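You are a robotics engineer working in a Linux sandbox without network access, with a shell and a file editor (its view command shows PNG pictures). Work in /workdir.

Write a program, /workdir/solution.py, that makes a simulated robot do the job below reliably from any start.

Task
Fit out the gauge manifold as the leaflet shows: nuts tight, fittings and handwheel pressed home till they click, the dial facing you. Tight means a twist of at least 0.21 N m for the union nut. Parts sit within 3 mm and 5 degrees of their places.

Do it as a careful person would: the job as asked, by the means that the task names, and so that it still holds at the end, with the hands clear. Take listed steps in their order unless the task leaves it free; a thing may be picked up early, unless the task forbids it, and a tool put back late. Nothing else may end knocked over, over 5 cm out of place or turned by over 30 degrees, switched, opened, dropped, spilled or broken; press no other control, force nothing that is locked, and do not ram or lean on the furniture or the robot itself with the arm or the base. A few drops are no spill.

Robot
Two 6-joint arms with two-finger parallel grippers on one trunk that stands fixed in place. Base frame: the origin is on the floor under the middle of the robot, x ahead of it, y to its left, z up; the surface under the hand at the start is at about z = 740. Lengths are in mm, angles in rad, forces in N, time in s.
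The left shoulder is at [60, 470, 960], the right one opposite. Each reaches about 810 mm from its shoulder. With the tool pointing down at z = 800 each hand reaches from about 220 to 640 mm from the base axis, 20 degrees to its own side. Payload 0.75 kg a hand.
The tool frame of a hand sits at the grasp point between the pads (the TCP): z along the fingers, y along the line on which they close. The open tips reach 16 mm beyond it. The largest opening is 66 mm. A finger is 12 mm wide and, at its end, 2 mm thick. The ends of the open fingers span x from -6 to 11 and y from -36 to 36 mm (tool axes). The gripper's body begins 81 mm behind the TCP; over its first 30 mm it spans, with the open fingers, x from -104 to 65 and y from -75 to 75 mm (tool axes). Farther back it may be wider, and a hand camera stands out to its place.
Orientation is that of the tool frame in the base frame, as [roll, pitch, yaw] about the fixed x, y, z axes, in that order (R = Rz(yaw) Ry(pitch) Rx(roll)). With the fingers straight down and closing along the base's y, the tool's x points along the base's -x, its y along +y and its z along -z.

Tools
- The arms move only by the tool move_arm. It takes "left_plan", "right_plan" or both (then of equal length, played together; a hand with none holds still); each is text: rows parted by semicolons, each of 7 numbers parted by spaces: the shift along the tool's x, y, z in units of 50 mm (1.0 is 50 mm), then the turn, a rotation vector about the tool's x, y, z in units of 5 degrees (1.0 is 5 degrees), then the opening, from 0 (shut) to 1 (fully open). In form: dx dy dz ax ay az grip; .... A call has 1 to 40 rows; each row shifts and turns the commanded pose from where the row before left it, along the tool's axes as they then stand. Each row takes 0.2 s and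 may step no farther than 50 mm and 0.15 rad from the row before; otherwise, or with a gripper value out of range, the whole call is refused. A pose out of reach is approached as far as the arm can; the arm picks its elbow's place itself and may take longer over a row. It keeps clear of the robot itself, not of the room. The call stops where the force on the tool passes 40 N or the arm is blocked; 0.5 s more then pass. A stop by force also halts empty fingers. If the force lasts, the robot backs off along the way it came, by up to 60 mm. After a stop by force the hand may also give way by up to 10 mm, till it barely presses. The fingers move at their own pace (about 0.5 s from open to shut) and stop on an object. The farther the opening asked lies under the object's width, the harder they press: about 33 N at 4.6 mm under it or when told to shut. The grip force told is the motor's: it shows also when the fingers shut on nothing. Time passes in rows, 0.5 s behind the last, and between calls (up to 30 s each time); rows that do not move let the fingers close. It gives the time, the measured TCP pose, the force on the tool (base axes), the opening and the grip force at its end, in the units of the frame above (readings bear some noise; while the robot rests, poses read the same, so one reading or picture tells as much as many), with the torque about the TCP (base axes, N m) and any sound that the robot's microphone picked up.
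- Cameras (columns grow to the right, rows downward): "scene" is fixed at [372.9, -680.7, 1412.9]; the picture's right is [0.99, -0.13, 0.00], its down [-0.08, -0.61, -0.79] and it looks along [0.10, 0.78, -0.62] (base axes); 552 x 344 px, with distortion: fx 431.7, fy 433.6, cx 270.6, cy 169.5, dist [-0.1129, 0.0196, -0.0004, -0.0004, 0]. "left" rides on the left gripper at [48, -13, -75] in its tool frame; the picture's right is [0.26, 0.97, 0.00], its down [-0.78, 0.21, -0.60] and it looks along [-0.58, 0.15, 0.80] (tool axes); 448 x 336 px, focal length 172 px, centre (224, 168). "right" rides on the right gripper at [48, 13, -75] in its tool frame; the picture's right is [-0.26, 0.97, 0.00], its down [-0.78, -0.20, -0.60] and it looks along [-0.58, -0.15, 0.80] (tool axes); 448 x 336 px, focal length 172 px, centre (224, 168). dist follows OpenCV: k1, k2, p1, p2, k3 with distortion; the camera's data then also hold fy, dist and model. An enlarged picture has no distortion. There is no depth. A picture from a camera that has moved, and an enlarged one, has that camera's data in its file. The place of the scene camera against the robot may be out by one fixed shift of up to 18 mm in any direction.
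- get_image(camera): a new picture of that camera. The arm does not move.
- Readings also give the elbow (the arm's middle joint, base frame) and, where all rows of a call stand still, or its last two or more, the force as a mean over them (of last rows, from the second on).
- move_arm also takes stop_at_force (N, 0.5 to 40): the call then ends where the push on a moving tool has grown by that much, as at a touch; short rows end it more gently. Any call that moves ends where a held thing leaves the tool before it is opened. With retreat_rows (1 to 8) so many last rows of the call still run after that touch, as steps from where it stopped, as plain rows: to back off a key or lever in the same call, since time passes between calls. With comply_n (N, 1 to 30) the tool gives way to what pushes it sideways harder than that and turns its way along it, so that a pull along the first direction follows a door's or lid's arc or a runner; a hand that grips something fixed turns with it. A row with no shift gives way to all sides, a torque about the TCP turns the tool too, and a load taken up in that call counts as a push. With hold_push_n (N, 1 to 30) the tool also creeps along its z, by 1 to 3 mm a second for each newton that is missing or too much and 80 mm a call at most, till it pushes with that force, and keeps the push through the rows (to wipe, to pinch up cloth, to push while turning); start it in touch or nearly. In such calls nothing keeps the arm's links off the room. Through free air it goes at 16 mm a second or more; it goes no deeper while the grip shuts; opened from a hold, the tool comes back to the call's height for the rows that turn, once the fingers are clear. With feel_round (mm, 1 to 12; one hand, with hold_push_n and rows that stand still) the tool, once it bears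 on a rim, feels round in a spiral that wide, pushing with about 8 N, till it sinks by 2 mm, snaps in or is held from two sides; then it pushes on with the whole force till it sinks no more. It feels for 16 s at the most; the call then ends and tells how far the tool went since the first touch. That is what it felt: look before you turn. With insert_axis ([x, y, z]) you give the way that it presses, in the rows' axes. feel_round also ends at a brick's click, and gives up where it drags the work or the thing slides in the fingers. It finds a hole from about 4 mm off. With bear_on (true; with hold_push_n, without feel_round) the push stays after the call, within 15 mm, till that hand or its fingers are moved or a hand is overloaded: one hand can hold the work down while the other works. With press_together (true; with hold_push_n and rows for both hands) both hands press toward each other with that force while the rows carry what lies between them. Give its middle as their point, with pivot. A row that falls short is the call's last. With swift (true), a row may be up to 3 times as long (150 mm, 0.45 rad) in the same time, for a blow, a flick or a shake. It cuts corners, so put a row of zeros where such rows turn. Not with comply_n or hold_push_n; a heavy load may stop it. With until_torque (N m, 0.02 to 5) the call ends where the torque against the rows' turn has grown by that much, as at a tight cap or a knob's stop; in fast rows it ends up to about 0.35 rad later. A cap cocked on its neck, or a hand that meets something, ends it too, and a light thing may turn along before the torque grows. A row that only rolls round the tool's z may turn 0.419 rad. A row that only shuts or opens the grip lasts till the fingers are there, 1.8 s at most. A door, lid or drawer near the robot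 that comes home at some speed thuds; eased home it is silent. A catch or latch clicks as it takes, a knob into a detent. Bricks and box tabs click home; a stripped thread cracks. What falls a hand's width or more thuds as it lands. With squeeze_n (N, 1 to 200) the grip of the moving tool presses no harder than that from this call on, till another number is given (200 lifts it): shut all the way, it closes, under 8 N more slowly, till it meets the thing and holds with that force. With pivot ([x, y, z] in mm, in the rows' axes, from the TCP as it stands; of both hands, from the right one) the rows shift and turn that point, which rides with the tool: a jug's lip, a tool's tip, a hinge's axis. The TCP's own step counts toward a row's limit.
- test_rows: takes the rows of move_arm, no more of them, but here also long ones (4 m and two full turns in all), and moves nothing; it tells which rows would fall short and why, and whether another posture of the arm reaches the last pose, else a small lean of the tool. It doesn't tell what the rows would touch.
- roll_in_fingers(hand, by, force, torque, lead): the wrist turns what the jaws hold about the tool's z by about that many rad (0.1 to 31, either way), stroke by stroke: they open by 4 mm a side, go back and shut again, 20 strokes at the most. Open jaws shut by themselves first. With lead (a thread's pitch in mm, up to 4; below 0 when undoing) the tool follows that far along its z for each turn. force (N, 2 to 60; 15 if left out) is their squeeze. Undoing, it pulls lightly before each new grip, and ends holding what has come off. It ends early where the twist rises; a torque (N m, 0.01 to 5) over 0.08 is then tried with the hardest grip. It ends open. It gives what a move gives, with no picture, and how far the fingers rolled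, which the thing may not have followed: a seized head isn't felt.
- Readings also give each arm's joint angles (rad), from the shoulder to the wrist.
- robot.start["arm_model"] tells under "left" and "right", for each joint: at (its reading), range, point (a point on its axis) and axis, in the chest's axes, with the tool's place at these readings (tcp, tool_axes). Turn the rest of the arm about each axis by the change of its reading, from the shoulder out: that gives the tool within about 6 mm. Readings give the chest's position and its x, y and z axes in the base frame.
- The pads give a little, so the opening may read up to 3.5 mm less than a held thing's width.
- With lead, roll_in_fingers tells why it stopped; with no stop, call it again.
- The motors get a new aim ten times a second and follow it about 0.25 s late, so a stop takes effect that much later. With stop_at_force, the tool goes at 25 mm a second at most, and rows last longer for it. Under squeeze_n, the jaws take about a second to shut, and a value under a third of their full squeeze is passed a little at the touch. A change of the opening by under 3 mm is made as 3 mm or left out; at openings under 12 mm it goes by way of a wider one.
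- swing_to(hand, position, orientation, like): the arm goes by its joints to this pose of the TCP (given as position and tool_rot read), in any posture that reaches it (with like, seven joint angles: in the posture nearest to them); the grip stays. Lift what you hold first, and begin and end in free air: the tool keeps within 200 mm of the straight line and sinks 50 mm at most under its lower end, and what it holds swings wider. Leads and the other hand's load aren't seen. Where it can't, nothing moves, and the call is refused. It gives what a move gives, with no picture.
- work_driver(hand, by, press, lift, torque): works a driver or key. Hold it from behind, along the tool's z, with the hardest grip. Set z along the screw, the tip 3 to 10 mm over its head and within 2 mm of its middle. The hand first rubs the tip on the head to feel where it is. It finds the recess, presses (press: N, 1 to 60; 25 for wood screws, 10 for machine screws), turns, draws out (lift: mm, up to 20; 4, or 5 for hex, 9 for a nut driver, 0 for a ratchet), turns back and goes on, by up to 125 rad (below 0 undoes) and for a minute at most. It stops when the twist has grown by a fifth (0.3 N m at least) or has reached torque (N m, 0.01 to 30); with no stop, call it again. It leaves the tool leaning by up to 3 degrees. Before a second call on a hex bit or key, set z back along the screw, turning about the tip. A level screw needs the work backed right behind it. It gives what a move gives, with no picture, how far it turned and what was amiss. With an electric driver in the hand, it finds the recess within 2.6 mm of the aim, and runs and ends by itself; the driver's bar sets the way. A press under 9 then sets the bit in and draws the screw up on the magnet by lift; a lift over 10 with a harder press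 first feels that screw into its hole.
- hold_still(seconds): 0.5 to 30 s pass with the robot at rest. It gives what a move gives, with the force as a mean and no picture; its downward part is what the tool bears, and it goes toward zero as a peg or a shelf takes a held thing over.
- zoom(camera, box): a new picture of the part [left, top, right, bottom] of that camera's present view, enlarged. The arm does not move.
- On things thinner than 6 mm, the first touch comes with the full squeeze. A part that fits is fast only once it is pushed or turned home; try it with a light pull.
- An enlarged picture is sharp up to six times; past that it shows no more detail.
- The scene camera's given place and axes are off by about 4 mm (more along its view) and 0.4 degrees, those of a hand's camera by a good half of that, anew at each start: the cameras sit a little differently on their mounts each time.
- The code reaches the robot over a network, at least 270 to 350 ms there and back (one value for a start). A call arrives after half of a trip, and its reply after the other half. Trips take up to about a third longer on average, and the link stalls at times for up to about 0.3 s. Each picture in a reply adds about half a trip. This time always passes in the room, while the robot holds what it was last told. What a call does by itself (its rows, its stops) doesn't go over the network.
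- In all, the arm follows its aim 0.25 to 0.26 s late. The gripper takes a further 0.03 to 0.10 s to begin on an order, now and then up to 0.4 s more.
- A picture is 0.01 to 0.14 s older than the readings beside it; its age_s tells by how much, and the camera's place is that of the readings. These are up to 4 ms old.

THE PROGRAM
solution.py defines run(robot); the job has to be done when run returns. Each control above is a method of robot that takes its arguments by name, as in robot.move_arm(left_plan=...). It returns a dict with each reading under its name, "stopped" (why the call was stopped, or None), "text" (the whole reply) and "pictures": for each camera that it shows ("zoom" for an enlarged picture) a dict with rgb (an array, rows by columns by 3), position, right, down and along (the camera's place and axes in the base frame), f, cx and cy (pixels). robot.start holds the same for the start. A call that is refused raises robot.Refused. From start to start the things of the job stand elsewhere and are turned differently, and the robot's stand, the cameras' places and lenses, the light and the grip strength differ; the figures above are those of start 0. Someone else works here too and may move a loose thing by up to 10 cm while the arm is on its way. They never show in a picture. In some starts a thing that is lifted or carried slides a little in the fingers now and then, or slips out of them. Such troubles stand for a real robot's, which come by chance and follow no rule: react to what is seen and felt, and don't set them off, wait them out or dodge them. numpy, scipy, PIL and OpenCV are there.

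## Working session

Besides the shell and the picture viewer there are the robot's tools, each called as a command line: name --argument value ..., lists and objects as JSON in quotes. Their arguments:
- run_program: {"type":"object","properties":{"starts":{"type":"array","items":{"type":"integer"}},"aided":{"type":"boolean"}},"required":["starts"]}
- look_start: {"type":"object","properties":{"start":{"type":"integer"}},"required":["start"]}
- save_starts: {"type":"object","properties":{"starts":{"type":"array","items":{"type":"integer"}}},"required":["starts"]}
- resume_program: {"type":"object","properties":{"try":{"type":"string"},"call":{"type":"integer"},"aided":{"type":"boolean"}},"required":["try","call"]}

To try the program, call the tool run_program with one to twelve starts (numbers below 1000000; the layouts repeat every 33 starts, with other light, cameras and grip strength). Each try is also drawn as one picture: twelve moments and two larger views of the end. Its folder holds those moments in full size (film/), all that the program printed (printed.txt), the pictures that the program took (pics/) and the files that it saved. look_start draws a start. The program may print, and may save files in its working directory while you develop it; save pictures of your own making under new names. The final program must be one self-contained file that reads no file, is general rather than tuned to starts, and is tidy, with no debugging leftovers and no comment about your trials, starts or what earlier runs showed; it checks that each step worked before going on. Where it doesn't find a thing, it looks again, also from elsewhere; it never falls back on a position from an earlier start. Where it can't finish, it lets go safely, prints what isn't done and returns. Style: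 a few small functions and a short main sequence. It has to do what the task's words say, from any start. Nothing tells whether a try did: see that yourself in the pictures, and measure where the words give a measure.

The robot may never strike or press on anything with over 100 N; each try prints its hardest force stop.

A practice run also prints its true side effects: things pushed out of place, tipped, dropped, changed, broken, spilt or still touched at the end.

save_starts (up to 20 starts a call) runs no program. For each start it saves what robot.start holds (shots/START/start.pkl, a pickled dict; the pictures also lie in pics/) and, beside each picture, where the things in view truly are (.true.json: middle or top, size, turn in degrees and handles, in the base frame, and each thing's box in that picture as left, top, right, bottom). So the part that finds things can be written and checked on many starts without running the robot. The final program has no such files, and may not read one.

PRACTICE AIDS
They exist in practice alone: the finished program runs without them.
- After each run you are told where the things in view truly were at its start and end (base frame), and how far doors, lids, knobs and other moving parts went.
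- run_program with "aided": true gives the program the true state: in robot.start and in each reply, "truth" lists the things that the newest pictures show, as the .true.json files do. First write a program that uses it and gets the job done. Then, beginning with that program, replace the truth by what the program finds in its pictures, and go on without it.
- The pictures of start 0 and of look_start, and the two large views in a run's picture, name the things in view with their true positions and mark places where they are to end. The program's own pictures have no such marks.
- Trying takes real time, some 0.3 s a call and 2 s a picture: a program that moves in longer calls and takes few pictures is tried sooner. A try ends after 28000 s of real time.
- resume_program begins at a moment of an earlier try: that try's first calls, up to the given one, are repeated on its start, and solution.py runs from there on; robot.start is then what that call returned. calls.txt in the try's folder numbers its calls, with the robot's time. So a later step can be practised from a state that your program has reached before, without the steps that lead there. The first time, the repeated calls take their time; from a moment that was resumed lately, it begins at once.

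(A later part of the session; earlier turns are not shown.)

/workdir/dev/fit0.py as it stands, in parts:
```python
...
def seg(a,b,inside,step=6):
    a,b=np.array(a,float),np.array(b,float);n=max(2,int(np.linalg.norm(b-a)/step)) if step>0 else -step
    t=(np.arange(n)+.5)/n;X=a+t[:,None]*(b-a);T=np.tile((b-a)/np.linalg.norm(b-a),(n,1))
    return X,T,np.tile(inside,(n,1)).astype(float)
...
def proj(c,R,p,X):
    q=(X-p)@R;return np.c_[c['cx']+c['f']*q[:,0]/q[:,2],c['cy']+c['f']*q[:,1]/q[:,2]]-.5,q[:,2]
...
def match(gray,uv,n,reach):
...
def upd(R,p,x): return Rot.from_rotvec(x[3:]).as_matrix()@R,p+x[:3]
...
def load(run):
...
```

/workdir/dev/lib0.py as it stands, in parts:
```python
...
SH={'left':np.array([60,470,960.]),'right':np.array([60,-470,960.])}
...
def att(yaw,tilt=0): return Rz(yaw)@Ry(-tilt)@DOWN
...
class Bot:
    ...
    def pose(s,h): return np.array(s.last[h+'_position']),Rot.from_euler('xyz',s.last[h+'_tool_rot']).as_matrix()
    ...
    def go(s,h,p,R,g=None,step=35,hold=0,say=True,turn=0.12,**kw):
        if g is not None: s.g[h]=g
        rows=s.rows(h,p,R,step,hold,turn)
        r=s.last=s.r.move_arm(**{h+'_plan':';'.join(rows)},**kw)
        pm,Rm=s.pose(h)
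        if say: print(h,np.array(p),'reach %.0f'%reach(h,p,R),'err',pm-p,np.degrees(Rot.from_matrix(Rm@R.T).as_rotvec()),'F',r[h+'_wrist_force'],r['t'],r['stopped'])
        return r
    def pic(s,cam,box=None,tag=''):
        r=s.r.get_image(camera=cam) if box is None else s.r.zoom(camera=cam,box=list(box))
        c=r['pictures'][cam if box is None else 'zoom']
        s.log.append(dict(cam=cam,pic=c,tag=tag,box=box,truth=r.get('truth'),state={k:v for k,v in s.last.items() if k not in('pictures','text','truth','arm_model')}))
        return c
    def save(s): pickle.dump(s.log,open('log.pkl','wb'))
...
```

```bash
cd /workdir; cat >> dev/lib0.py <<'E'
def _z(a): c,s=np.cos(a),np.sin(a); return np.array([[c,-s,0],[s,c,0],[0,0,1]])
def _y(a): c,s=np.cos(a),np.sin(a); return np.array([[c,0,s],[0,1,0],[-s,0,c]])
L1,L2,L3,PHI=305.87,300.,199.8,np.arctan2(59.55,300)
def fk(h,q):
    A=_z(q[0]);F=A@_y(q[1]+q[2]);R=F@_z(q[3])@_y(q[4])@_z(q[5])
    return SH[h]+L1*(A@_y(q[1]+PHI))[:,2]+L2*F[:,2]+L3*R[:,2],R
def ik(h,p,R):
    w=p-L3*R[:,2]-SH[h];d=np.linalg.norm(w)
    e=np.arccos(np.clip((d*d-L1*L1-L2*L2)/(2*L1*L2),-1,1))
    a=np.arctan2(np.hypot(w[0],w[1]),w[2])-np.arctan2(L2*np.sin(e),L1+L2*np.cos(e))
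    q0=np.arctan2(w[1],w[0]);W=(_z(q0)@_y(a+e)).T@R
    return np.array([q0,a-PHI,e+PHI,np.arctan2(W[1,2],W[0,2]),np.arccos(W[2,2]),np.arctan2(W[2,1],-W[2,0])])
def jac(h,q):
    p,R=fk(h,q);J=[]
    for e in np.eye(6)*1e-5:
        p1,R1=fk(h,q+e);J.append(np.r_[(p1-p)/1000,Rot.from_matrix(R1@R.T).as_rotvec()]/1e-5)
    return np.array(J).T
E
cat > solution.py <<'E'
import sys; sys.path.insert(0,'/workdir/dev')
from lib0 import *
def run(robot):
    b=Bot(robot);h='left';out=[];f=open('o.txt','w')
    b.go('right',[260,-380,980],att(0),say=False)
    p,R=np.array([440,90,880.]),att(-40,15)
    r=b.last=robot.swing_to(hand=h,position=list(p),orientation=list(Rot.from_matrix(R).as_euler('xyz')));b.cmd[h]=(p,R)
    print(r['text'][:700],file=f)
    q0=ik(h,p,R)
    def rec(tag,d):
        r=b.last;q=ik(h,*b.pose(h));tau=jac(h,q).T@np.r_[r.get(h+'_mean force',r[h+'_wrist_force']),r[h+'_ft_torque']]
        out.append((tag,d,q-q0,tau,r['t'],r[h+'_joint angles']))
        print(tag,'%.1f'%r['t'],'%.2f'%d,'q',np.degrees(q-q0),'e',np.degrees(q-q0)-d*sg,'tau',tau,file=f)
    sg=np.array([1,1,-1,1,1,1])
    rec('swing',0)
    def mv(d,hold=0,tag='mv'):
        b.go(h,*fk(h,q0+np.radians(d)*sg),say=False,hold=hold);rec(tag,d)
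    mv(-4);mv(-2);mv(0)
    for i in range(3): b.last=robot.hold_still(seconds=1+2*i);rec('hold',0)
    for d in np.arange(1,7)*.1: mv(d)
    for d in .6-np.arange(1,16)*.2: mv(d)
    for i in range(3): b.last=robot.hold_still(seconds=1+2*i);rec('hold',d)
    mv(0);mv(-3);mv(-1);mv(-3,5);mv(-1,5)
    pickle.dump(out,open('out.pkl','wb'))
E
```

```text
(no output)
```

run_program --starts '[0]'

```text
start 0: the program ran to its end; ended at 62 s after 37 calls; force stops 0; side effects: none; picture: runs/006_start0/film.png
truly, at the start (base frame, mm): sealing ferrule middle [389.0, 46.0, 746.0], turned 141.0 degrees; sealing ferrule middle [405.0, 8.0, 746.0], turned 50.0 degrees; sealing ferrule middle [622.0, 145.0, 746.0], turned -171.0 degrees; sealing ferrule middle [528.0, 208.0, 746.0], turned -154.0 degrees; union nut middle [318.0, -62.0, 749.0], turned 62.0 degrees; dial gauge middle [570.0, -40.0, 792.0], turned -90.0 degrees; union nut middle [572.0, -219.0, 749.0], turned 45.0 degrees; vacuum sensor middle [570.0, 100.0, 792.0], turned -90.0 degrees; union nut middle [497.0, -20.0, 749.0], turned 105.0 degrees; vent fitting middle [570.0, -110.0, 779.0], turned -90.0 degrees; union nut middle [267.0, 81.0, 749.0], turned -156.0 degrees; hose nozzle middle [570.0, 30.0, 783.0], turned -90.0 degrees; valve handwheel middle [296.0, -142.0, 752.0], turned 15.0 degrees
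truly, at the end (base frame, mm): sealing ferrule middle [389.0, 46.0, 746.0], turned 141.0 degrees; sealing ferrule middle [405.0, 8.0, 746.0], turned 50.0 degrees; sealing ferrule middle [622.0, 145.0, 746.0], turned -171.0 degrees; sealing ferrule middle [528.0, 208.0, 746.0], turned -154.0 degrees; union nut middle [318.0, -62.0, 749.0], turned 62.0 degrees; dial gauge middle [570.0, -40.0, 792.0], turned -90.0 degrees; union nut middle [572.0, -219.0, 749.0], turned 45.0 degrees; vacuum sensor middle [570.0, 100.0, 792.0], turned -90.0 degrees; union nut middle [497.0, -20.0, 749.0], turned 105.0 degrees; vent fitting middle [570.0, -110.0, 779.0], turned -90.0 degrees; union nut middle [267.0, 81.0, 749.0], turned -156.0 degrees; hose nozzle middle [570.0, 30.0, 783.0], turned -90.0 degrees; valve handwheel middle [296.0, -142.0, 752.0], turned 15.0 degrees; leaflet middle [793.0, -79.0, 873.0], turned -84.0 degrees
```

```bash
cd /workdir; cat runs/006_start0/o.txt; python3 -c "
import pickle,numpy as np
for o in pickle.load(open('runs/006_start0/out.pkl','rb'))[:8]: print(np.round(o[2]/(2*np.pi/4096),2),o[5])"
```

```text
t: 3.8
left_position: [439.3, 91.8, 877.9]
left_tool_rot: [-3.14, 0.252, 2.452]
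left_wrist_force: [0.5, -0.3, 4.2]
left_ft_torque: [0.19, 0.17, 0.06]
left_grip_width: 66.0
left_finger_force: 0.1
left_joint angles: [0.792, 0.553, 0.0, 1.403, -0.03, 0.935, 0.117]
left_elbow: [206.0, 321.9, 1184.1]
right_position: [263.1, -378.2, 978.6]
right_tool_rot: [3.141, -0.005, 3.14]
right_wrist_force: [8.2, 3.9, 3.0]
right_ft_torque: [-0.14, 0.16, 0.01]
right_grip_width: 66.0
right_finger_force: 0.1
right_joint angles: [0.422, -0.41, 0.0, 2.253, 0.003, 1.306, 0.422]
right_elbow: [1.0, -496.9, 1259.2]
chest position: [-0.0, 0.2, 960.0]
chest axes: [[1.0, 0.0, 0.0], [0.0, 1.0, 0.0], [0.0, 0.0, 1.0]]
swing 3.8 0.00 q [ 0.1   0.14  0.08 -0.07  0.33 -0.34] e [ 0.1   0.14  0.08 -0.07  0.33 -0.34] tau [ 0.14 -2.04 -1.29  0.03 -0.06 -0.05]
mv 5.2 -4.00 q [-3.91 -1.21  3.66 -3.71 -3.32 -3.87] e [ 0.09  2.79 -0.34  0.29  0.68  0.13] tau [ 0.37 -0.06 -4.33  0.18 -2.83  0.08]
mv 6.3 -2.00 q [-2.13 -1.3   2.65 -2.42 -2.12 -2.04] e [-0.13  0.7   0.65 -0.42 -0.12 -0.04] tau [ 0.04  1.35  4.32 -0.09  2.45 -0.11]
mv 7.3 0.00 q [-0.19  0.32  0.62 -0.22 -0.17 -0.27] e [-0.19  0.32  0.62 -0.22 -0.17 -0.27] tau [-0.02  0.52  4.12 -0.18  2.63 -0.08]
hold 9.2 0.00 q [-0.08  0.36  0.46 -0.3  -0.06 -0.01] e [-0.08  0.36  0.46 -0.3  -0.06 -0.01] tau [-0.17  0.75  3.68 -0.19  2.29 -0.06]
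hold 13.1 0.00 q [-0.07  0.43  0.35 -0.27 -0.   -0.12] e [-0.07  0.43  0.35 -0.27 -0.   -0.12] tau [-0.02  0.3   2.54 -0.15  1.67 -0.06]
hold 19.1 0.00 q [-0.04  0.51  0.31 -0.27 -0.05 -0.09] e [-0.04  0.51  0.31 -0.27 -0.05 -0.09] tau [ 0.02 -0.08  1.66 -0.09  1.18 -0.06]
mv 20.1 0.10 q [ 0.08  0.53  0.29 -0.2  -0.04  0.09] e [-0.02  0.43  0.39 -0.3  -0.14 -0.01] tau [-0.36 -0.69 -0.07 -0.17  0.22 -0.03]
mv 21.2 0.20 q [ 0.13  0.62  0.23 -0.06  0.46  0.06] e [-0.07  0.42  0.43 -0.26  0.26 -0.14] tau [-0.05  1.16  4.47 -0.17  2.67 -0.07]
mv 22.3 0.30 q [ 0.28  0.66  0.2  -0.11  0.45  0.23] e [-0.02  0.36  0.5  -0.41  0.15 -0.07] tau [-0.24  0.86  3.2  -0.23  2.02 -0.06]
mv 23.3 0.40 q [ 0.41  0.65  0.22 -0.14  0.43  0.38] e [ 0.01  0.25  0.62 -0.54  0.03 -0.02] tau [-0.73  0.59  3.11 -0.32  2.03 -0.07]
mv 24.4 0.50 q [0.39 0.87 0.12 0.55 0.48 0.23] e [-0.11  0.37  0.62  0.05 -0.02 -0.27] tau [ 0.28  0.36  3.29 -0.04  2.25 -0.01]
mv 25.5 0.60 q [0.46 0.9  0.07 0.53 0.5  0.3 ] e [-0.14  0.3   0.67 -0.07 -0.1  -0.3 ] tau [-0.12 -0.68  1.05 -0.14  1.11 -0.05]
mv 26.5 0.40 q [0.48 0.94 0.   0.51 0.53 0.11] e [ 0.08  0.54  0.4   0.11  0.13 -0.29] tau [ 0.48 -0.12  1.51  0.04  1.08 -0.05]
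mv 27.6 0.20 q [0.4  0.86 0.14 0.35 0.05 0.24] e [ 0.2   0.66  0.34  0.15 -0.15  0.04] tau [ 0.59 -0.91 -1.16  0.27 -0.32  0.03]
mv 28.7 -0.00 q [ 0.16  0.9   0.17 -0.05  0.01  0.14] e [ 0.16  0.9   0.17 -0.05  0.01  0.14] tau [-0.07 -0.91 -1.09  0.12 -0.5   0.11]
mv 29.8 -0.20 q [-0.11  0.88  0.33  0.05 -0.24 -0.19] e [ 0.09  1.08  0.13  0.25 -0.04  0.01] tau [-0.05 -1.7  -2.92  0.14 -1.34  0.09]
mv 30.9 -0.40 q [-0.4   0.94  0.31 -0.02 -0.28 -0.44] e [-0.    1.34 -0.09  0.38  0.12 -0.04] tau [-0.31 -1.7  -2.99  0.05 -1.42  0.1 ]
mv 32.0 -0.60 q [-0.51  0.87  0.85 -0.52 -0.64 -0.42] e [ 0.09  1.47  0.25  0.08 -0.04  0.18] tau [ 0.16 -1.27 -3.34  0.16 -1.79  0.04]
mv 33.3 -0.80 q [-0.66  0.91  0.96 -0.56 -0.73 -0.77] e [0.14 1.71 0.16 0.24 0.07 0.03] tau [ 0.53 -0.78 -3.34  0.23 -1.94  0.03]
mv 34.3 -1.00 q [-0.86  0.91  1.16 -0.66 -0.94 -1.07] e [ 0.14  1.91  0.16  0.34  0.06 -0.07] tau [ 0.56 -0.18 -2.05  0.24 -1.33  0.03]
mv 35.4 -1.20 q [-1.04  0.84  1.61 -1.01 -1.38 -1.31] e [ 0.16  2.04  0.41  0.19 -0.18 -0.11] tau [-0.17 -1.42 -4.28  0.08 -2.41  0.06]
mv 36.5 -1.40 q [-1.25  0.79  1.66 -1.13 -1.39 -1.33] e [0.15 2.19 0.26 0.27 0.01 0.07] tau [ 0.37  0.32 -2.67  0.16 -2.02  0.03]
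mv 37.5 -1.60 q [-1.48  0.78  1.98 -1.18 -1.82 -1.52] e [ 0.12  2.38  0.38  0.42 -0.22  0.08] tau [ 0.05  0.34 -3.77  0.15 -2.63  0.09]
mv 38.6 -1.80 q [-1.78  0.71  2.23 -1.27 -2.03 -1.87] e [ 0.02  2.51  0.43  0.53 -0.23 -0.07] tau [ 0.37  0.23 -4.05  0.21 -2.76  0.06]
mv 39.7 -2.00 q [-1.86  0.65  2.27 -1.95 -2.16 -1.8 ] e [ 0.14  2.65  0.27  0.05 -0.16  0.2 ] tau [ 0.14  0.04 -4.25  0.11 -2.88  0.06]
mv 40.8 -2.20 q [-2.11  0.55  2.29 -1.94 -2.08 -2.04] e [0.09 2.75 0.09 0.26 0.12 0.16] tau [ 0.59  1.28 -2.21  0.23 -2.04  0.04]
mv 41.8 -2.40 q [-2.24  0.35  2.39 -2.35 -2.28 -2.41] e [ 0.16  2.75 -0.01  0.05  0.12 -0.01] tau [ 0.1   0.   -4.41  0.11 -2.96  0.05]
hold 43.7 -2.40 q [-2.27  0.27  2.49 -2.34 -2.3  -2.44] e [ 0.13  2.67  0.09  0.06  0.1  -0.04] tau [ 0.26  0.22 -4.07  0.2  -2.82  0.1 ]
hold 47.6 -2.40 q [-2.3   0.14  2.65 -2.3  -2.45 -2.49] e [ 0.1   2.54  0.25  0.1  -0.05 -0.09] tau [ 0.13  0.41 -3.29  0.08 -2.34  0.07]
hold 53.5 -2.40 q [-2.29 -0.01  2.71 -2.44 -2.44 -2.39] e [ 0.11  2.39  0.31 -0.04 -0.04  0.01] tau [ 0.01  0.71 -2.34  0.14 -1.79  0.13]
mv 54.7 0.00 q [-0.4   0.33  0.87 -0.08 -0.3  -0.39] e [-0.4   0.33  0.87 -0.08 -0.3  -0.39] tau [ 0.46  1.22  4.45 -0.02  2.64 -0.08]
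mv 56.0 -3.00 q [-2.99 -0.37  3.13 -2.53 -2.77 -2.99] e [0.01 2.63 0.13 0.47 0.23 0.01] tau [ 0.82  0.22 -4.09  0.34 -2.79  0.07]
mv 57.1 -1.00 q [-1.34 -0.43  1.53 -1.09 -1.02 -1.4 ] e [-0.34  0.57  0.53 -0.09 -0.02 -0.4 ] tau [ 0.02  0.92  4.04 -0.15  2.43 -0.08]
mv 59.3 -3.00 q [-2.94 -0.48  2.92 -2.46 -2.68 -3.09] e [ 0.06  2.52 -0.08  0.54  0.32 -0.09] tau [ 0.18  0.09 -3.54  0.13 -2.39  0.06]
mv 61.3 -1.00 q [-1.17 -0.45  1.85 -0.98 -1.42 -1.31] e [-0.17  0.55  0.85  0.02 -0.42 -0.31] tau [-0.18  1.41  3.85 -0.18  2.11 -0.06]
[ 1.12  1.62  0.92 -0.74  3.81 -3.92] [0.792, 0.553, 0.0, 1.403, -0.03, 0.935, 0.117]
[-44.53 -13.72  41.65 -42.25 -37.81 -43.98] [0.862, 0.529, 0.0, 1.468, 0.035, 0.871, 0.178]
[-24.18 -14.74  30.19 -27.5  -24.07 -23.16] [0.831, 0.527, 0.0, 1.449, 0.012, 0.894, 0.147]
[-2.2   3.62  7.08 -2.55 -1.9  -3.1 ] [0.798, 0.555, 0.0, 1.412, -0.026, 0.929, 0.115]
[-0.92  4.12  5.26 -3.36 -0.64 -0.08] [0.796, 0.557, 0.0, 1.41, -0.026, 0.929, 0.113]
[-0.76  4.87  3.93 -3.02 -0.04 -1.38] [0.796, 0.557, 0.0, 1.408, -0.026, 0.929, 0.113]
[-0.47  5.75  3.57 -3.1  -0.56 -1.07] [0.796, 0.559, 0.0, 1.407, -0.028, 0.93, 0.113]
[ 0.93  6.02  3.32 -2.3  -0.51  1.08] [0.792, 0.56, 0.0, 1.407, -0.028, 0.93, 0.11]
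```

```bash
cd /workdir/dev
cat > /tmp/n.py <<'E'
import sys; sys.path.insert(0,'/workdir/dev')
from lib0 import *
A,g=pickle.load(open('/tmp/A2.pkl','rb'))
for h,sg in(('left',np.array([-1,1,1,-1,1,-1])),('right',np.ones(6))):
  for run in('005_start0','005_start6'):
    L=[l for l in A if l['run']==run and l['cam']==h and not l['box']];D=[]
    for l in L:
        s=l['state'];q=np.array(s[h+'_joint angles'])[[0,1,3,4,5,6]]*sg;q=np.round(q/(2*np.pi/4096))*(2*np.pi/4096)
        p,R=fk(h,q);pm=np.array(s[h+'_position']);Rm=Rot.from_euler('xyz',s[h+'_tool_rot']).as_matrix();c=l['p0']+l['O']
        D.append(np.r_[R.T@(c-p),Rm.T@(c-pm),pm-p,np.degrees(Rot.from_matrix(R.T@l['R0']).as_rotvec()),np.degrees(Rot.from_matrix(Rm.T@l['R0']).as_rotvec())])
    print(h,np.mean(D,0));print('  sd',np.std(D,0))
q=np.array([l['state']['left_joint angles'] for l in A if l['cam']=='left']).ravel()/(2*np.pi/4096);print(np.histogram(q-np.round(q),bins=10,range=(-.5,.5))[0])
E
python3 /tmp/n.py
```

```text
left [ 48.26 -11.35 -75.    48.28 -11.28 -74.95   0.     0.     0.11 -31.13 -23.95  72.34 -31.1  -23.93  72.38]
  sd [0.75 0.42 0.34 0.66 0.28 0.28 0.36 0.25 0.38 0.06 0.05 0.07 0.04 0.06 0.04]
left [ 46.69 -13.68 -74.52  46.87 -13.59 -74.4   -0.02  -0.1    0.26 -31.18 -24.07  72.29 -31.17 -24.03  72.35]
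  sd [0.47 0.39 0.47 0.49 0.42 0.26 0.39 0.32 0.56 0.05 0.07 0.07 0.06 0.05 0.03]
right [ 48.49  12.84 -74.07  48.54  12.87 -74.06   0.15  -0.05   0.05 -25.72 -33.32 100.83 -25.7  -33.27 100.78]
  sd [0.41 0.39 0.38 0.29 0.3  0.22 0.42 0.23 0.43 0.06 0.05 0.07 0.05 0.05 0.04]
right [ 47.43  12.41 -73.73  47.55  12.44 -73.75   0.1    0.01   0.08 -25.65 -33.39 100.79 -25.62 -33.32 100.76]
  sd [0.45 0.34 0.44 0.35 0.35 0.18 0.22 0.38 0.58 0.07 0.05 0.06 0.04 0.06 0.04]
[ 42  43  44  56  49 136  59  41  45  52]
```

```bash
cd /workdir/dev; cat > /tmp/n.py <<'E'
import sys; sys.path.insert(0,'/workdir/dev')
from lib0 import *
from scipy.optimize import least_squares
A,g=pickle.load(open('/tmp/A2.pkl','rb'))
for run in('005_start0','005_start6'):
 for h,sg in(('left',np.array([-1,1,1,-1,1,-1])),('right',np.ones(6))):
    L=[l for l in A if l['run']==run and l['cam']==h and not l['box']];D=[]
    for l in L:
        s=l['state'];l['qj']=np.array(s[h+'_joint angles'])[[0,1,3,4,5,6]]*sg
        pm=np.array(s[h+'_position']);Rm=Rot.from_euler('xyz',s[h+'_tool_rot']).as_matrix();l['qp']=ik(h,pm,Rm)
        D.append(np.r_[Rm.T@(l['p0']+l['O']-pm),Rot.from_matrix(Rm.T@l['R0']).as_rotvec()])
        l['W']=np.linalg.cholesky(np.linalg.inv(l['m']['cov']*.5+np.diag([.1]*3+[1e-6]*3))).T
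    D=np.mean(D,0);Rc=Rot.from_rotvec(D[3:]).as_matrix()
    for l in L:
        R=l['R0']@Rc.T;l['qc']=ik(h,l['p0']+l['O']-R@D[:3],R);l['qa']=(l['qj']+l['qp']+l['qc'])/3;l['qb']=(l['qj']+l['qp'])/2
    for src in('qj','qp','qc','qb','qa'):
        def err(x,l):
            p,R=fk(h,l[src]+np.radians(x[:6]))
            return np.r_[l['p']-(p+R@(D[:3]+x[6:9])-l['O']+x[12:15]),Rot.from_matrix(l['R']@(R@Rc@Rot.from_rotvec(np.radians(x[9:12])).as_matrix()).T).as_rotvec()]
        sig=np.r_[[3]*6,[2.5]*3,[.3]*3,[5]*3]
        r=least_squares(lambda x:np.concatenate([l['W']@err(x,l) for l in L]+[x/sig]),np.zeros(15),loss='soft_l1',x_scale=sig)
        E=np.array([err(r.x,l) for l in L]);E[:,3:]=np.degrees(E[:,3:])
        print(run[4:],h[0],src,'%.1f'%r.cost,E.std(0),D[:3]+r.x[6:9],r.x[12:])
E
python3 /tmp/n.py
```

```text
start0 l qj 32.8 [0.42 0.28 0.46 0.06 0.11 0.05] [ 51.25 -14.44 -78.78] [ 1.35 -2.43  1.49]
start0 l qp 23.0 [0.33 0.29 0.33 0.08 0.1  0.06] [ 51.22 -14.1  -78.88] [ 1.31 -2.92  1.18]
start0 l qc 17.1 [0.34 0.29 0.31 0.05 0.1  0.05] [ 52.12 -12.75 -78.05] [ 1.18 -4.44  1.61]
start0 l qb 23.1 [0.36 0.26 0.38 0.06 0.1  0.05] [ 51.26 -14.26 -78.86] [ 1.33 -2.71  1.33]
start0 l qa 19.3 [0.35 0.26 0.35 0.06 0.1  0.05] [ 51.54 -13.75 -78.6 ] [ 1.28 -3.28  1.41]
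start0 r qj 33.3 [0.41 0.63 0.58 0.13 0.12 0.13] [ 48.15  13.17 -76.34] [ 5.64 -0.59  0.35]
start0 r qp 20.7 [0.36 0.54 0.33 0.12 0.12 0.11] [ 48.12  13.1  -75.91] [ 5.84 -0.88  0.03]
start0 r qc 18.8 [0.36 0.57 0.32 0.12 0.1  0.12] [ 48.97  13.49 -75.17] [ 6.35 -0.98  1.22]
start0 r qb 22.9 [0.37 0.58 0.43 0.12 0.12 0.11] [ 48.13  13.13 -76.14] [ 5.66 -0.73  0.24]
start0 r qa 19.8 [0.36 0.57 0.39 0.12 0.11 0.11] [ 48.41  13.25 -75.81] [ 5.87 -0.8   0.58]
start6 l qj 42.3 [0.38 0.41 0.92 0.1  0.11 0.11] [ 45.35 -12.68 -73.22] [-1.35  1.48  1.28]
start6 l qp 33.1 [0.38 0.44 0.83 0.1  0.13 0.1 ] [ 45.97 -12.18 -73.53] [-1.59  0.08  0.37]
start6 l qc 31.0 [0.37 0.47 0.88 0.1  0.12 0.09] [ 45.16 -13.27 -72.56] [-0.88  2.39  1.7 ]
start6 l qb 32.3 [0.35 0.42 0.86 0.1  0.12 0.1 ] [ 45.63 -12.41 -73.4 ] [-1.65  0.74  0.97]
start6 l qa 30.1 [0.35 0.43 0.86 0.1  0.12 0.1 ] [ 45.47 -12.68 -73.12] [-1.43  1.28  1.27]
start6 r qj 29.6 [0.28 0.39 0.38 0.09 0.09 0.06] [ 46.76  12.99 -76.73] [-3.15 -1.89  1.29]
start6 r qp 15.1 [0.23 0.33 0.3  0.08 0.07 0.06] [ 47.22  13.15 -76.52] [-2.14 -0.92  0.85]
start6 r qc 12.8 [0.2  0.32 0.28 0.07 0.07 0.05] [ 47.1   12.85 -74.88] [-3.28 -1.29  2.32]
start6 r qb 16.7 [0.23 0.34 0.29 0.08 0.07 0.05] [ 47.03  13.08 -76.62] [-2.66 -1.33  1.05]
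start6 r qa 13.8 [0.21 0.32 0.27 0.08 0.07 0.05] [ 47.06  13.   -76.04] [-2.87 -1.29  1.46]
```

```bash
cd /workdir; cat > solution.py <<'E'
import sys; sys.path.insert(0,'/workdir/dev')
from lib0 import *
def run(robot):
    b=Bot(robot);S=robot.start['pictures']['scene']
    def px(X):
        d=X-S['position'];return np.array([S['cx']+S['f']*(d@S['right'])/(d@S['along']),S['cy']+S['f']*(d@S['down'])/(d@S['along'])])
    def swing(h,p,R):
        b.last=robot.swing_to(hand=h,position=list(p),orientation=list(Rot.from_matrix(R).as_euler('xyz')));b.cmd[h]=(np.array(p,float),R)
    b.go('left',[260,380,980],att(0),say=False)
    if abs(S['position'][1]+680.7)<1:
      h='right';p=np.array([450,-280,950.]);ray=p-[40,0,0]-S['position'];ray/=np.linalg.norm(ray)
      z=np.array([1.,0,0]);z-=ray*(z@ray);z/=np.linalg.norm(z)
      for R in(np.array([ray,np.cross(z,ray),z]).T,np.array([np.cross(ray,z),ray,z]).T):
        swing(h,p,R)
        for g in(1,0.):
            b.go(h,p,R,g=g,hold=5,say=False)
            u=px(p-70*z);b.pic('scene',[u[0]-110,u[1]-75,u[0]+110,u[1]+75],'side')
            u=px(p-25*z);b.pic('scene',[u[0]-46,u[1]-29,u[0]+46,u[1]+29],'side')
      swing(h,[260,-380,980],att(0))
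    for h,p in(('left',[330,260,800]),('right',[330,-420,800])):
        b.go(h,np.array(p)+[0,0,100],att(0),say=False);b.go(h,p,att(0 if h=='right' else 90,-10),say=False)
        for g in(1,.75,.5,.25,0):
            b.go(h,*b.cmd[h],g=g,hold=4,say=False);b.pic(h,None,'fing');b.pic(h,[150,95,298,206],'fing')
        b.go(h,np.array(p)+[0,0,150],att(0),g=1,say=False)
    b.save()
E
```

```text
(no output)
```

run_program --starts '[0,6]'

```text
start 0: the program ran to its end; ended at 74 s after 52 calls; force stops 0; side effects: none; picture: runs/007_start0/film.png
truly, at the start (base frame, mm): sealing ferrule middle [389.0, 46.0, 746.0], turned 141.0 degrees; sealing ferrule middle [405.0, 8.0, 746.0], turned 50.0 degrees; sealing ferrule middle [622.0, 145.0, 746.0], turned -171.0 degrees; sealing ferrule middle [528.0, 208.0, 746.0], turned -154.0 degrees; union nut middle [318.0, -62.0, 749.0], turned 62.0 degrees; dial gauge middle [570.0, -40.0, 792.0], turned -90.0 degrees; union nut middle [572.0, -219.0, 749.0], turned 45.0 degrees; vacuum sensor middle [570.0, 100.0, 792.0], turned -90.0 degrees; union nut middle [497.0, -20.0, 749.0], turned 105.0 degrees; vent fitting middle [570.0, -110.0, 779.0], turned -90.0 degrees; union nut middle [267.0, 81.0, 749.0], turned -156.0 degrees; hose nozzle middle [570.0, 30.0, 783.0], turned -90.0 degrees; valve handwheel middle [296.0, -142.0, 752.0], turned 15.0 degrees
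truly, at the end (base frame, mm): sealing ferrule middle [389.0, 46.0, 746.0], turned 141.0 degrees; sealing ferrule middle [405.0, 8.0, 746.0], turned 50.0 degrees; sealing ferrule middle [622.0, 145.0, 746.0], turned -171.0 degrees; sealing ferrule middle [528.0, 208.0, 746.0], turned -154.0 degrees; dial gauge middle [570.0, -40.0, 792.0], turned -90.0 degrees; union nut middle [572.0, -219.0, 749.0], turned 45.0 degrees; vacuum sensor middle [570.0, 100.0, 792.0], turned -90.0 degrees; union nut middle [497.0, -20.0, 749.0], turned 105.0 degrees; vent fitting middle [570.0, -110.0, 779.0], turned -90.0 degrees; union nut middle [267.0, 81.0, 749.0], turned -156.0 degrees; hose nozzle middle [570.0, 30.0, 783.0], turned -90.0 degrees; valve handwheel middle [296.0, -142.0, 752.0], turned 15.0 degrees; wear plate middle [560.0, -635.0, 752.0], turned -90.0 degrees; gear case middle [650.0, -635.0, 757.0], turned -90.0 degrees

start 6: the program ran to its end; ended at 47 s after 37 calls; force stops 0; side effects: none; picture: runs/007_start6/film.png
truly, at the start (base frame, mm): sealing ferrule middle [505.0, 42.0, 746.0], turned -94.0 degrees; sealing ferrule middle [475.0, 118.0, 746.0], turned 54.0 degrees; sealing ferrule middle [431.0, -76.0, 746.0], turned -143.0 degrees; sealing ferrule middle [404.0, -162.0, 746.0], turned -110.0 degrees; union nut middle [296.0, 97.0, 749.0], turned -69.0 degrees; dial gauge middle [570.0, -140.0, 792.0], turned -90.0 degrees; union nut middle [649.0, -186.0, 749.0], turned -71.0 degrees; vacuum sensor middle [570.0, 0.0, 792.0], turned -90.0 degrees; union nut middle [557.0, -327.0, 749.0], turned 169.0 degrees; vent fitting middle [570.0, -210.0, 779.0], turned -90.0 degrees; union nut middle [398.0, -301.0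, 749.0], turned -172.0 degrees; hose nozzle middle [570.0, -70.0, 783.0], turned -90.0 degrees; valve handwheel middle [310.0, -130.0, 752.0], turned -114.0 degrees
truly, at the end (base frame, mm): sealing ferrule middle [505.0, 42.0, 746.0], turned -94.0 degrees; sealing ferrule middle [475.0, 118.0, 746.0], turned 54.0 degrees; sealing ferrule middle [431.0, -76.0, 746.0], turned -143.0 degrees; sealing ferrule middle [404.0, -162.0, 746.0], turned -110.0 degrees; union nut middle [296.0, 97.0, 749.0], turned -69.0 degrees; dial gauge middle [570.0, -140.0, 792.0], turned -90.0 degrees; union nut middle [649.0, -186.0, 749.0], turned -71.0 degrees; vacuum sensor middle [570.0, 0.0, 792.0], turned -90.0 degrees; union nut middle [557.0, -327.0, 749.0], turned 169.0 degrees; vent fitting middle [570.0, -210.0, 779.0], turned -90.0 degrees; union nut middle [398.0, -301.0, 749.0], turned -172.0 degrees; hose nozzle middle [570.0, -70.0, 783.0], turned -90.0 degrees; valve handwheel middle [310.0, -130.0, 752.0], turned -114.0 degrees; wear plate middle [560.0, -735.0, 752.0], turned -90.0 degrees
```

```bash
cd /workdir; cat > /tmp/s.py <<'E'
import sys; sys.path.insert(0,'/workdir/dev')
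from lib0 import *
import cv2
L=pickle.load(open('runs/007_start0/log.pkl','rb'));ims=[]
for l in L:
    if l['tag']!='side':continue
    c=l['pic'];s=l['state'];p=np.array(s['right_position']);R=Rot.from_euler('xyz',s['right_tool_rot']).as_matrix()
    q=ik('right',p,R)+np.radians([-.38,-.16,.15,1.22,1.63,.06]);p,R=fk('right',q);p=p+[6,-1,1.5]
    k=0 if len(ims)>=4 else 1
    big=c['f']<1500;sc=2.2 if big else 6
    Z,Y=np.meshgrid((np.arange(560)-(500 if big else 520))/sc,(np.arange(520)-260)/sc)
    X=p+Z[...,None]*R[:,2]+Y[...,None]*R[:,k]-(c['position']+[-1.6,-.4,-1.8])
    u=c['cx']+c['f']*(X@c['right'])/(X@c['along']);v=c['cy']+c['f']*(X@c['down'])/(X@c['along'])
    im=cv2.remap((255*(c['rgb']/255)**.6).astype(np.uint8),u.astype('f'),v.astype('f'),cv2.INTER_LINEAR)
    st=50 if big else 10
    for a in range(-250,101,st):
        x=int(a*sc+(500 if big else 520));y=int(a*sc+260)
        cv2.line(im,(x,0),(x,519),(255,0,0) if a==0 else(255,255,0),1);cv2.line(im,(0,y),(559,y),(255,0,0) if a==0 else(255,255,0),1)
    ims.append(im);print(s['right_grip_width'])
cv2.imwrite('/tmp/a.png',np.vstack([np.hstack([ims[i] for i in r]) for r in((0,2,3),(4,5,7))])[...,::-1])
E
python3 /tmp/s.py
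```

```text
66.0
66.0
0.0
0.0
66.0
66.0
0.0
0.0
```

View /tmp/a.png

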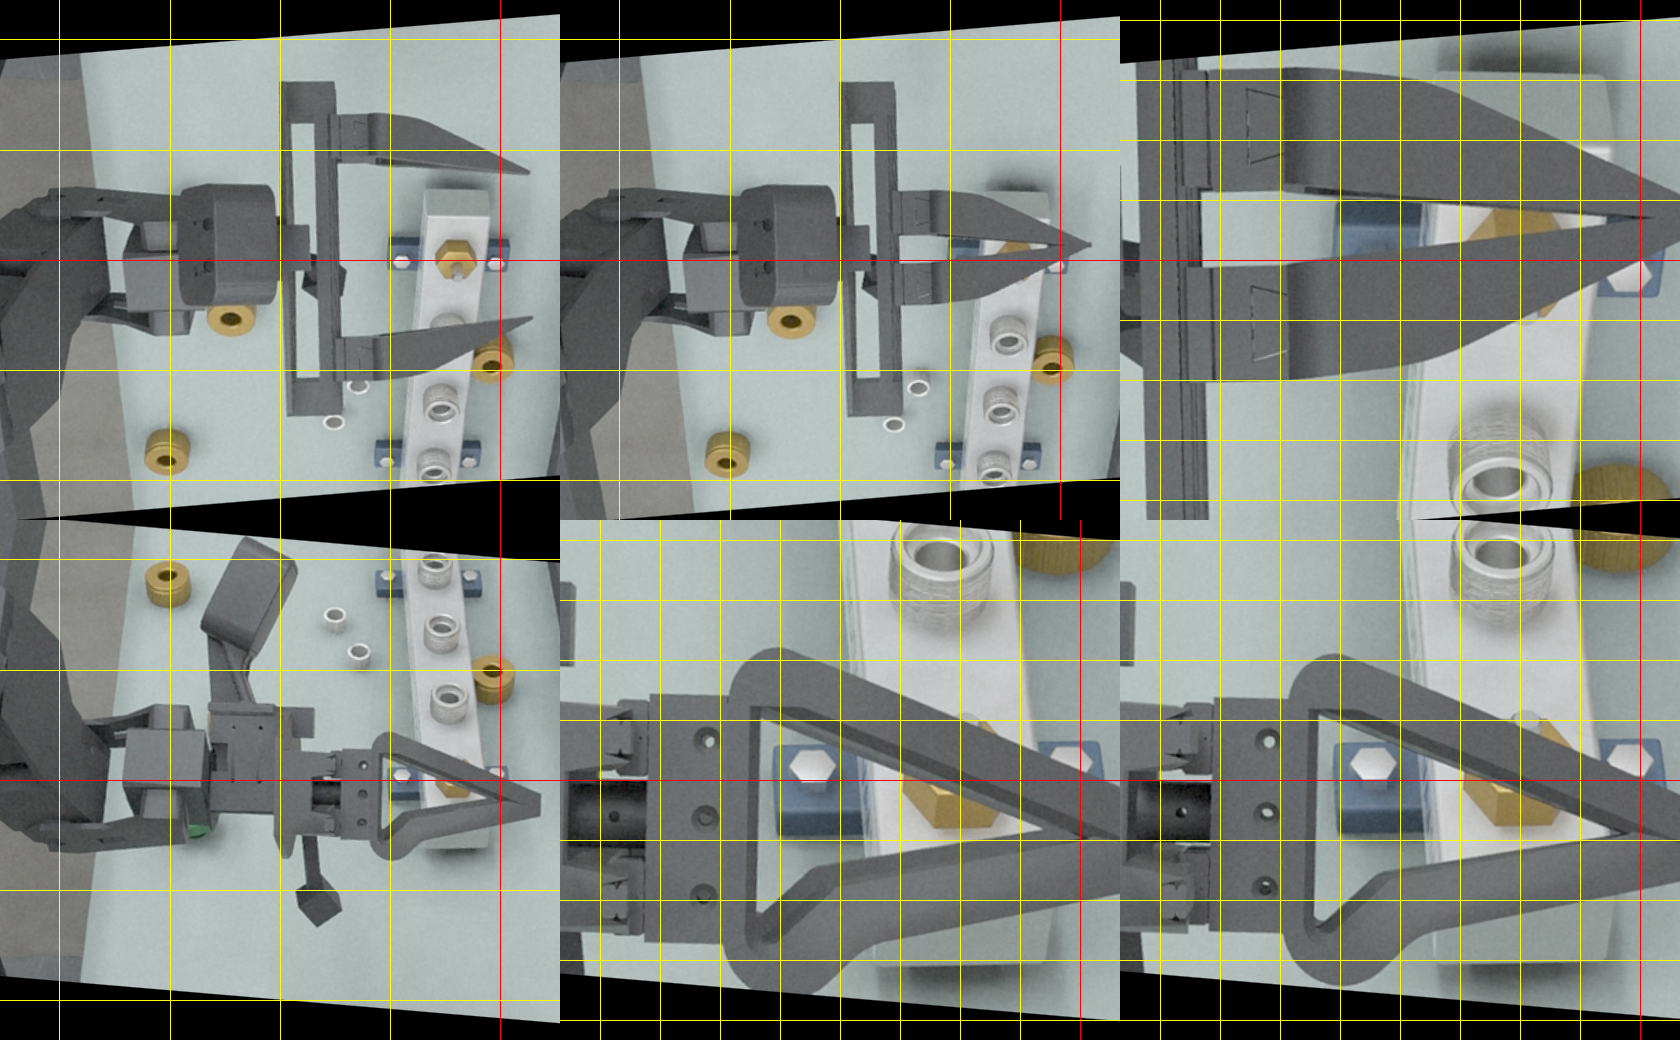

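```bash
cd /workdir
cat > /tmp/s.py <<'E'
import pickle,numpy as np,cv2
ims=[]
for run in('007_start0','007_start6'):
  L=[l for l in pickle.load(open(f'runs/{run}/log.pkl','rb')) if l['tag']=='fing' and l['box']]
  print([l['state'][l['cam']+'_grip_width'] for l in L],L[0]['pic']['f'],L[0]['pic']['cx'],L[0]['pic']['cy'])
  ims+=[(255*(l['pic']['rgb']/255)**.55).astype(np.uint8) for l in L]
cv2.imwrite('/tmp/a.png',np.vstack([np.hstack([ims[i] for i in r]) for r in((0,2,3,4),(15,17,18,19))])[...,::-1])
E
python3 /tmp/s.py
```

```text
[66.0, 49.9, 32.9, 16.1, 0.0, 66.0, 49.9, 32.9, 16.1, 0.0] 519.3 224.0 221.0
[66.0, 50.0, 33.0, 16.0, 0.0, 66.0, 50.0, 33.0, 16.0, 0.0] 519.3 224.0 221.0
```

View /tmp/a.png

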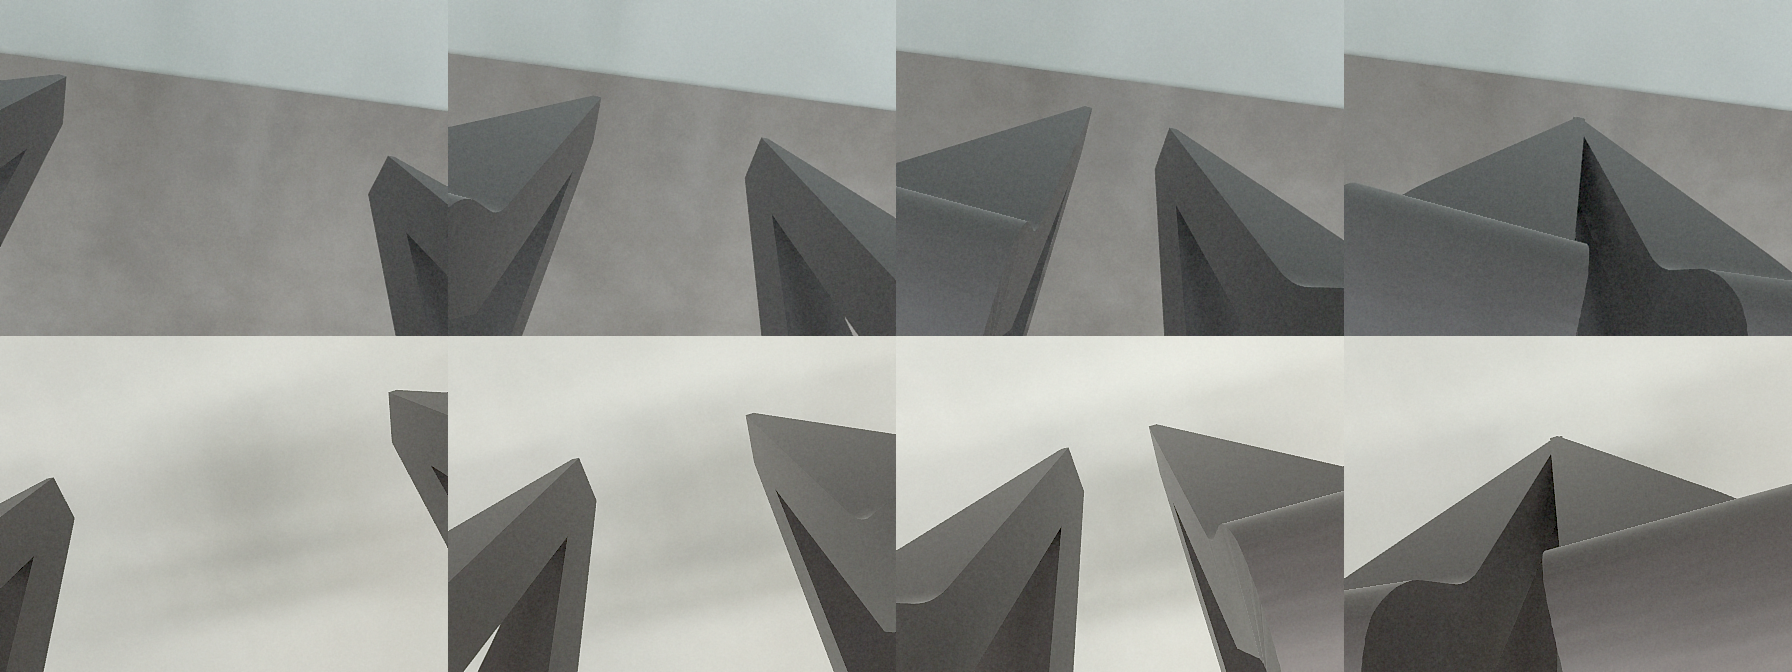

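```bash
cd /workdir/dev; cat > fing.py <<'E'
from fit0 import *
F=dict(xa=8.5,xb=-2.5,zt=16,yi=0,yo=1.5,ox=.25,oy=.42,ix=-.36,iy=.087)
def fmodel(g,w):
    E=[]
    for s in(-1,1):
        A=np.array([g['xa'],s*(w/2+g['yo']),g['zt']]);A1=np.array([g['xa'],s*(w/2+g['yi']),g['zt']]);B=np.array([g['xb'],s*(w/2+g['yi']),g['zt']])
        o=np.array([g['ox'],s*g['oy'],-1]);i=np.array([g['ix'],s*g['iy'],-1])
        E+=[seg(A+1*o,A+25*o,[0,s,1],-14),seg(A1+[-1,0,0],B+[1,0,0],[0,-s,0],-10),seg(B+i,B+40*i,[0,-s,0],-14)]
    return [np.concatenate(x) for x in zip(*E)]
def mount(s,c,h):
    R=Rot.from_euler('xyz',s[h+'_tool_rot']).as_matrix()
    return R.T@Rot.from_matrix(np.array([c['right'],c['down'],c['along']]).T).as_matrix(),R.T@(c['position']-s[h+'_position'])
SETS=[]
for run in('007_start0','007_start6'):
    L=[l for l in pickle.load(open(f'/workdir/runs/{run}/log.pkl','rb')) if l['tag']=='fing' and l['box']]
    for h in('left','right'):
        M=[l for l in L if l['cam']==h and l['state'][h+'_grip_width']>30]
        SETS.append(dict(n=run+h,m=mount(M[0]['state'],M[0]['pic'],h),v=[(l['pic'],l['state'][h+'_grip_width']) for l in M]))
for s in range(20):
    S=pickle.load(open(f'/workdir/shots/{s}/start.pkl','rb'))
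    for h in('left','right'): SETS.append(dict(n=f'{s}{h}',m=mount(S,S['pictures'][h],h),v=[(S['pictures'][h],66)]))
for S in SETS: S['x']=np.zeros(6)
g=dict(F);keys=list(g);sig=np.r_[[2.2]*3,[.004]*3]
for it,rc in enumerate((10,8,5,3,2,2,2)):
    H=np.diag([1/3**2]*5+[1/.1**2]*4);b=H@np.array([g[k]-F[k] for k in keys]);tot=[]
    for S in SETS:
        M=[]
        for c,w in S['v']:
            R,p=upd(*S['m'],S['x']);X,T,I=fmodel(g,w);uv,z=proj(c,R,p,X)
            t=proj(c,R,p,X+.1*T)[0]-uv;n=np.c_[-t[:,1],t[:,0]];n/=np.linalg.norm(n,axis=1)[:,None]
            n*=np.sign(((proj(c,R,p,X+.1*I)[0]-uv)*n).sum(1))[:,None]
            t,st=match(np.minimum(c['rgb'].mean(2),255 if rc<4 else 70)/130,uv,n,rc*c['f']/171.6)
            M.append((c,w,uv+t[:,None]*n,n*((st>.02)&(uv>3).all(1)&(uv<[444,332]).all(1))[:,None]))
        f=lambda x,g:np.concatenate([((proj(c,*upd(*S['m'],x),fmodel(g,w)[0])[0]-tg)*n).sum(1) for c,w,tg,n in M])
        r=f(S['x'],g);wt=1/np.sqrt(1+(r/rc*2)**2);tot.append(np.median(abs(r)))
        Jp=np.vstack([np.array([(f(S['x']+e*1e-4,g)-r)/1e-4 for e in np.eye(6)]).T*wt[:,None],np.diag(1/sig)])
        Jg=np.vstack([np.array([(f(S['x'],{**g,k:g[k]+1e-3})-r)/1e-3 for k in keys]).T*wt[:,None],np.zeros((6,9))]);r=np.r_[r*wt,S['x']/sig]
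        S['J']=Jp,Jg,r;Q=np.linalg.qr(Jp)[0];Jq=Jg-Q@(Q.T@Jg);H+=Jq.T@Jq;b+=Jq.T@r
    d=-np.linalg.solve(H,b)*(it>1)
    for k,v in zip(keys,d): g[k]+=v
    for S in SETS: Jp,Jg,r=S['J'];S['x']-=np.linalg.lstsq(Jp,r+Jg@d,rcond=None)[0]
    print(np.mean(tot[:4]),np.mean(tot[4:]),{k:round(float(v),3) for k,v in g.items()})
for S in SETS[:6]+SETS[16:18]: print(S['n'],S['m'][1],S['m'][1]+S['x'][:3],np.degrees(S['x'][3:]))
for k in(0,1):
    P=np.array([S['m'][1] for S in SETS[4+k::2]]);D=np.array([S['x'][:3] for S in SETS[4+k::2]]);print('given',P.mean(0),P.std(0),'true',(P+D).mean(0),(P+D).std(0),'diff',D.std(0))
E
python3 fing.py
```

```text
4.083258101302163 2.714737115911181 {'xa': 8.5, 'xb': -2.5, 'zt': 16.0, 'yi': 0.0, 'yo': 1.5, 'ox': 0.25, 'oy': 0.42, 'ix': -0.36, 'iy': 0.087}
1.538251576021856 1.1203016734328577 {'xa': 8.5, 'xb': -2.5, 'zt': 16.0, 'yi': 0.0, 'yo': 1.5, 'ox': 0.25, 'oy': 0.42, 'ix': -0.36, 'iy': 0.087}
1.5150030279590894 1.0972902278632162 {'xa': 8.073, 'xb': -1.039, 'zt': 15.852, 'yi': 0.045, 'yo': 3.527, 'ox': 0.231, 'oy': 0.365, 'ix': -0.344, 'iy': 0.092}
0.42799845210412907 0.5092234749255606 {'xa': 8.403, 'xb': -1.271, 'zt': 16.594, 'yi': -0.044, 'yo': 2.479, 'ox': 0.207, 'oy': 0.42, 'ix': -0.35, 'iy': 0.096}
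0.08919582009143667 0.09871826218184818 {'xa': 8.414, 'xb': -1.293, 'zt': 16.64, 'yi': -0.039, 'yo': 2.415, 'ox': 0.206, 'oy': 0.424, 'ix': -0.35, 'iy': 0.096}
0.09217789369766485 0.09827183684402127 {'xa': 8.416, 'xb': -1.294, 'zt': 16.644, 'yi': -0.039, 'yo': 2.407, 'ox': 0.206, 'oy': 0.425, 'ix': -0.35, 'iy': 0.096}
0.09119570822837537 0.09773270754962475 {'xa': 8.416, 'xb': -1.294, 'zt': 16.644, 'yi': -0.039, 'yo': 2.405, 'ox': 0.206, 'oy': 0.425, 'ix': -0.35, 'iy': 0.096}
007_start0left [ 45.95 -13.01 -75.21] [ 51.57 -13.87 -78.01] [0.01 0.04 0.05]
007_start0right [ 47.61  12.68 -73.64] [ 48.32  12.73 -75.67] [-0.05  0.04  0.03]
007_start6left [ 48.93 -12.61 -74.45] [ 46.72 -11.94 -72.42] [-0.09  0.   -0.1 ]
007_start6right [ 46.67  12.76 -73.9 ] [ 47.45  13.   -76.16] [ 0.03 -0.12  0.21]
0left [ 47.36 -11.33 -74.98] [ 51.42 -13.79 -77.75] [-0.05  0.04  0.06]
0right [ 48.3   12.34 -73.77] [ 48.2   12.86 -75.03] [-0.04  0.01  0.08]
6left [ 47.65 -14.13 -74.76] [ 46.85 -11.65 -72.47] [-0.08  0.03 -0.02]
6right [ 47.02  13.1  -73.66] [ 47.36  12.68 -76.05] [-0.04 -0.04  0.16]
given [ 48.25 -12.64 -74.82] [0.97 1.21 0.15] true [ 48.13 -12.67 -74.41] [2.2  1.34 2.38] diff [2.71 1.78 2.4 ]
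given [ 47.62  12.47 -73.72] [0.47 0.45 0.23] true [ 47.46  12.15 -73.89] [1.77 1.48 2.19] diff [1.6  1.45 2.13]
```

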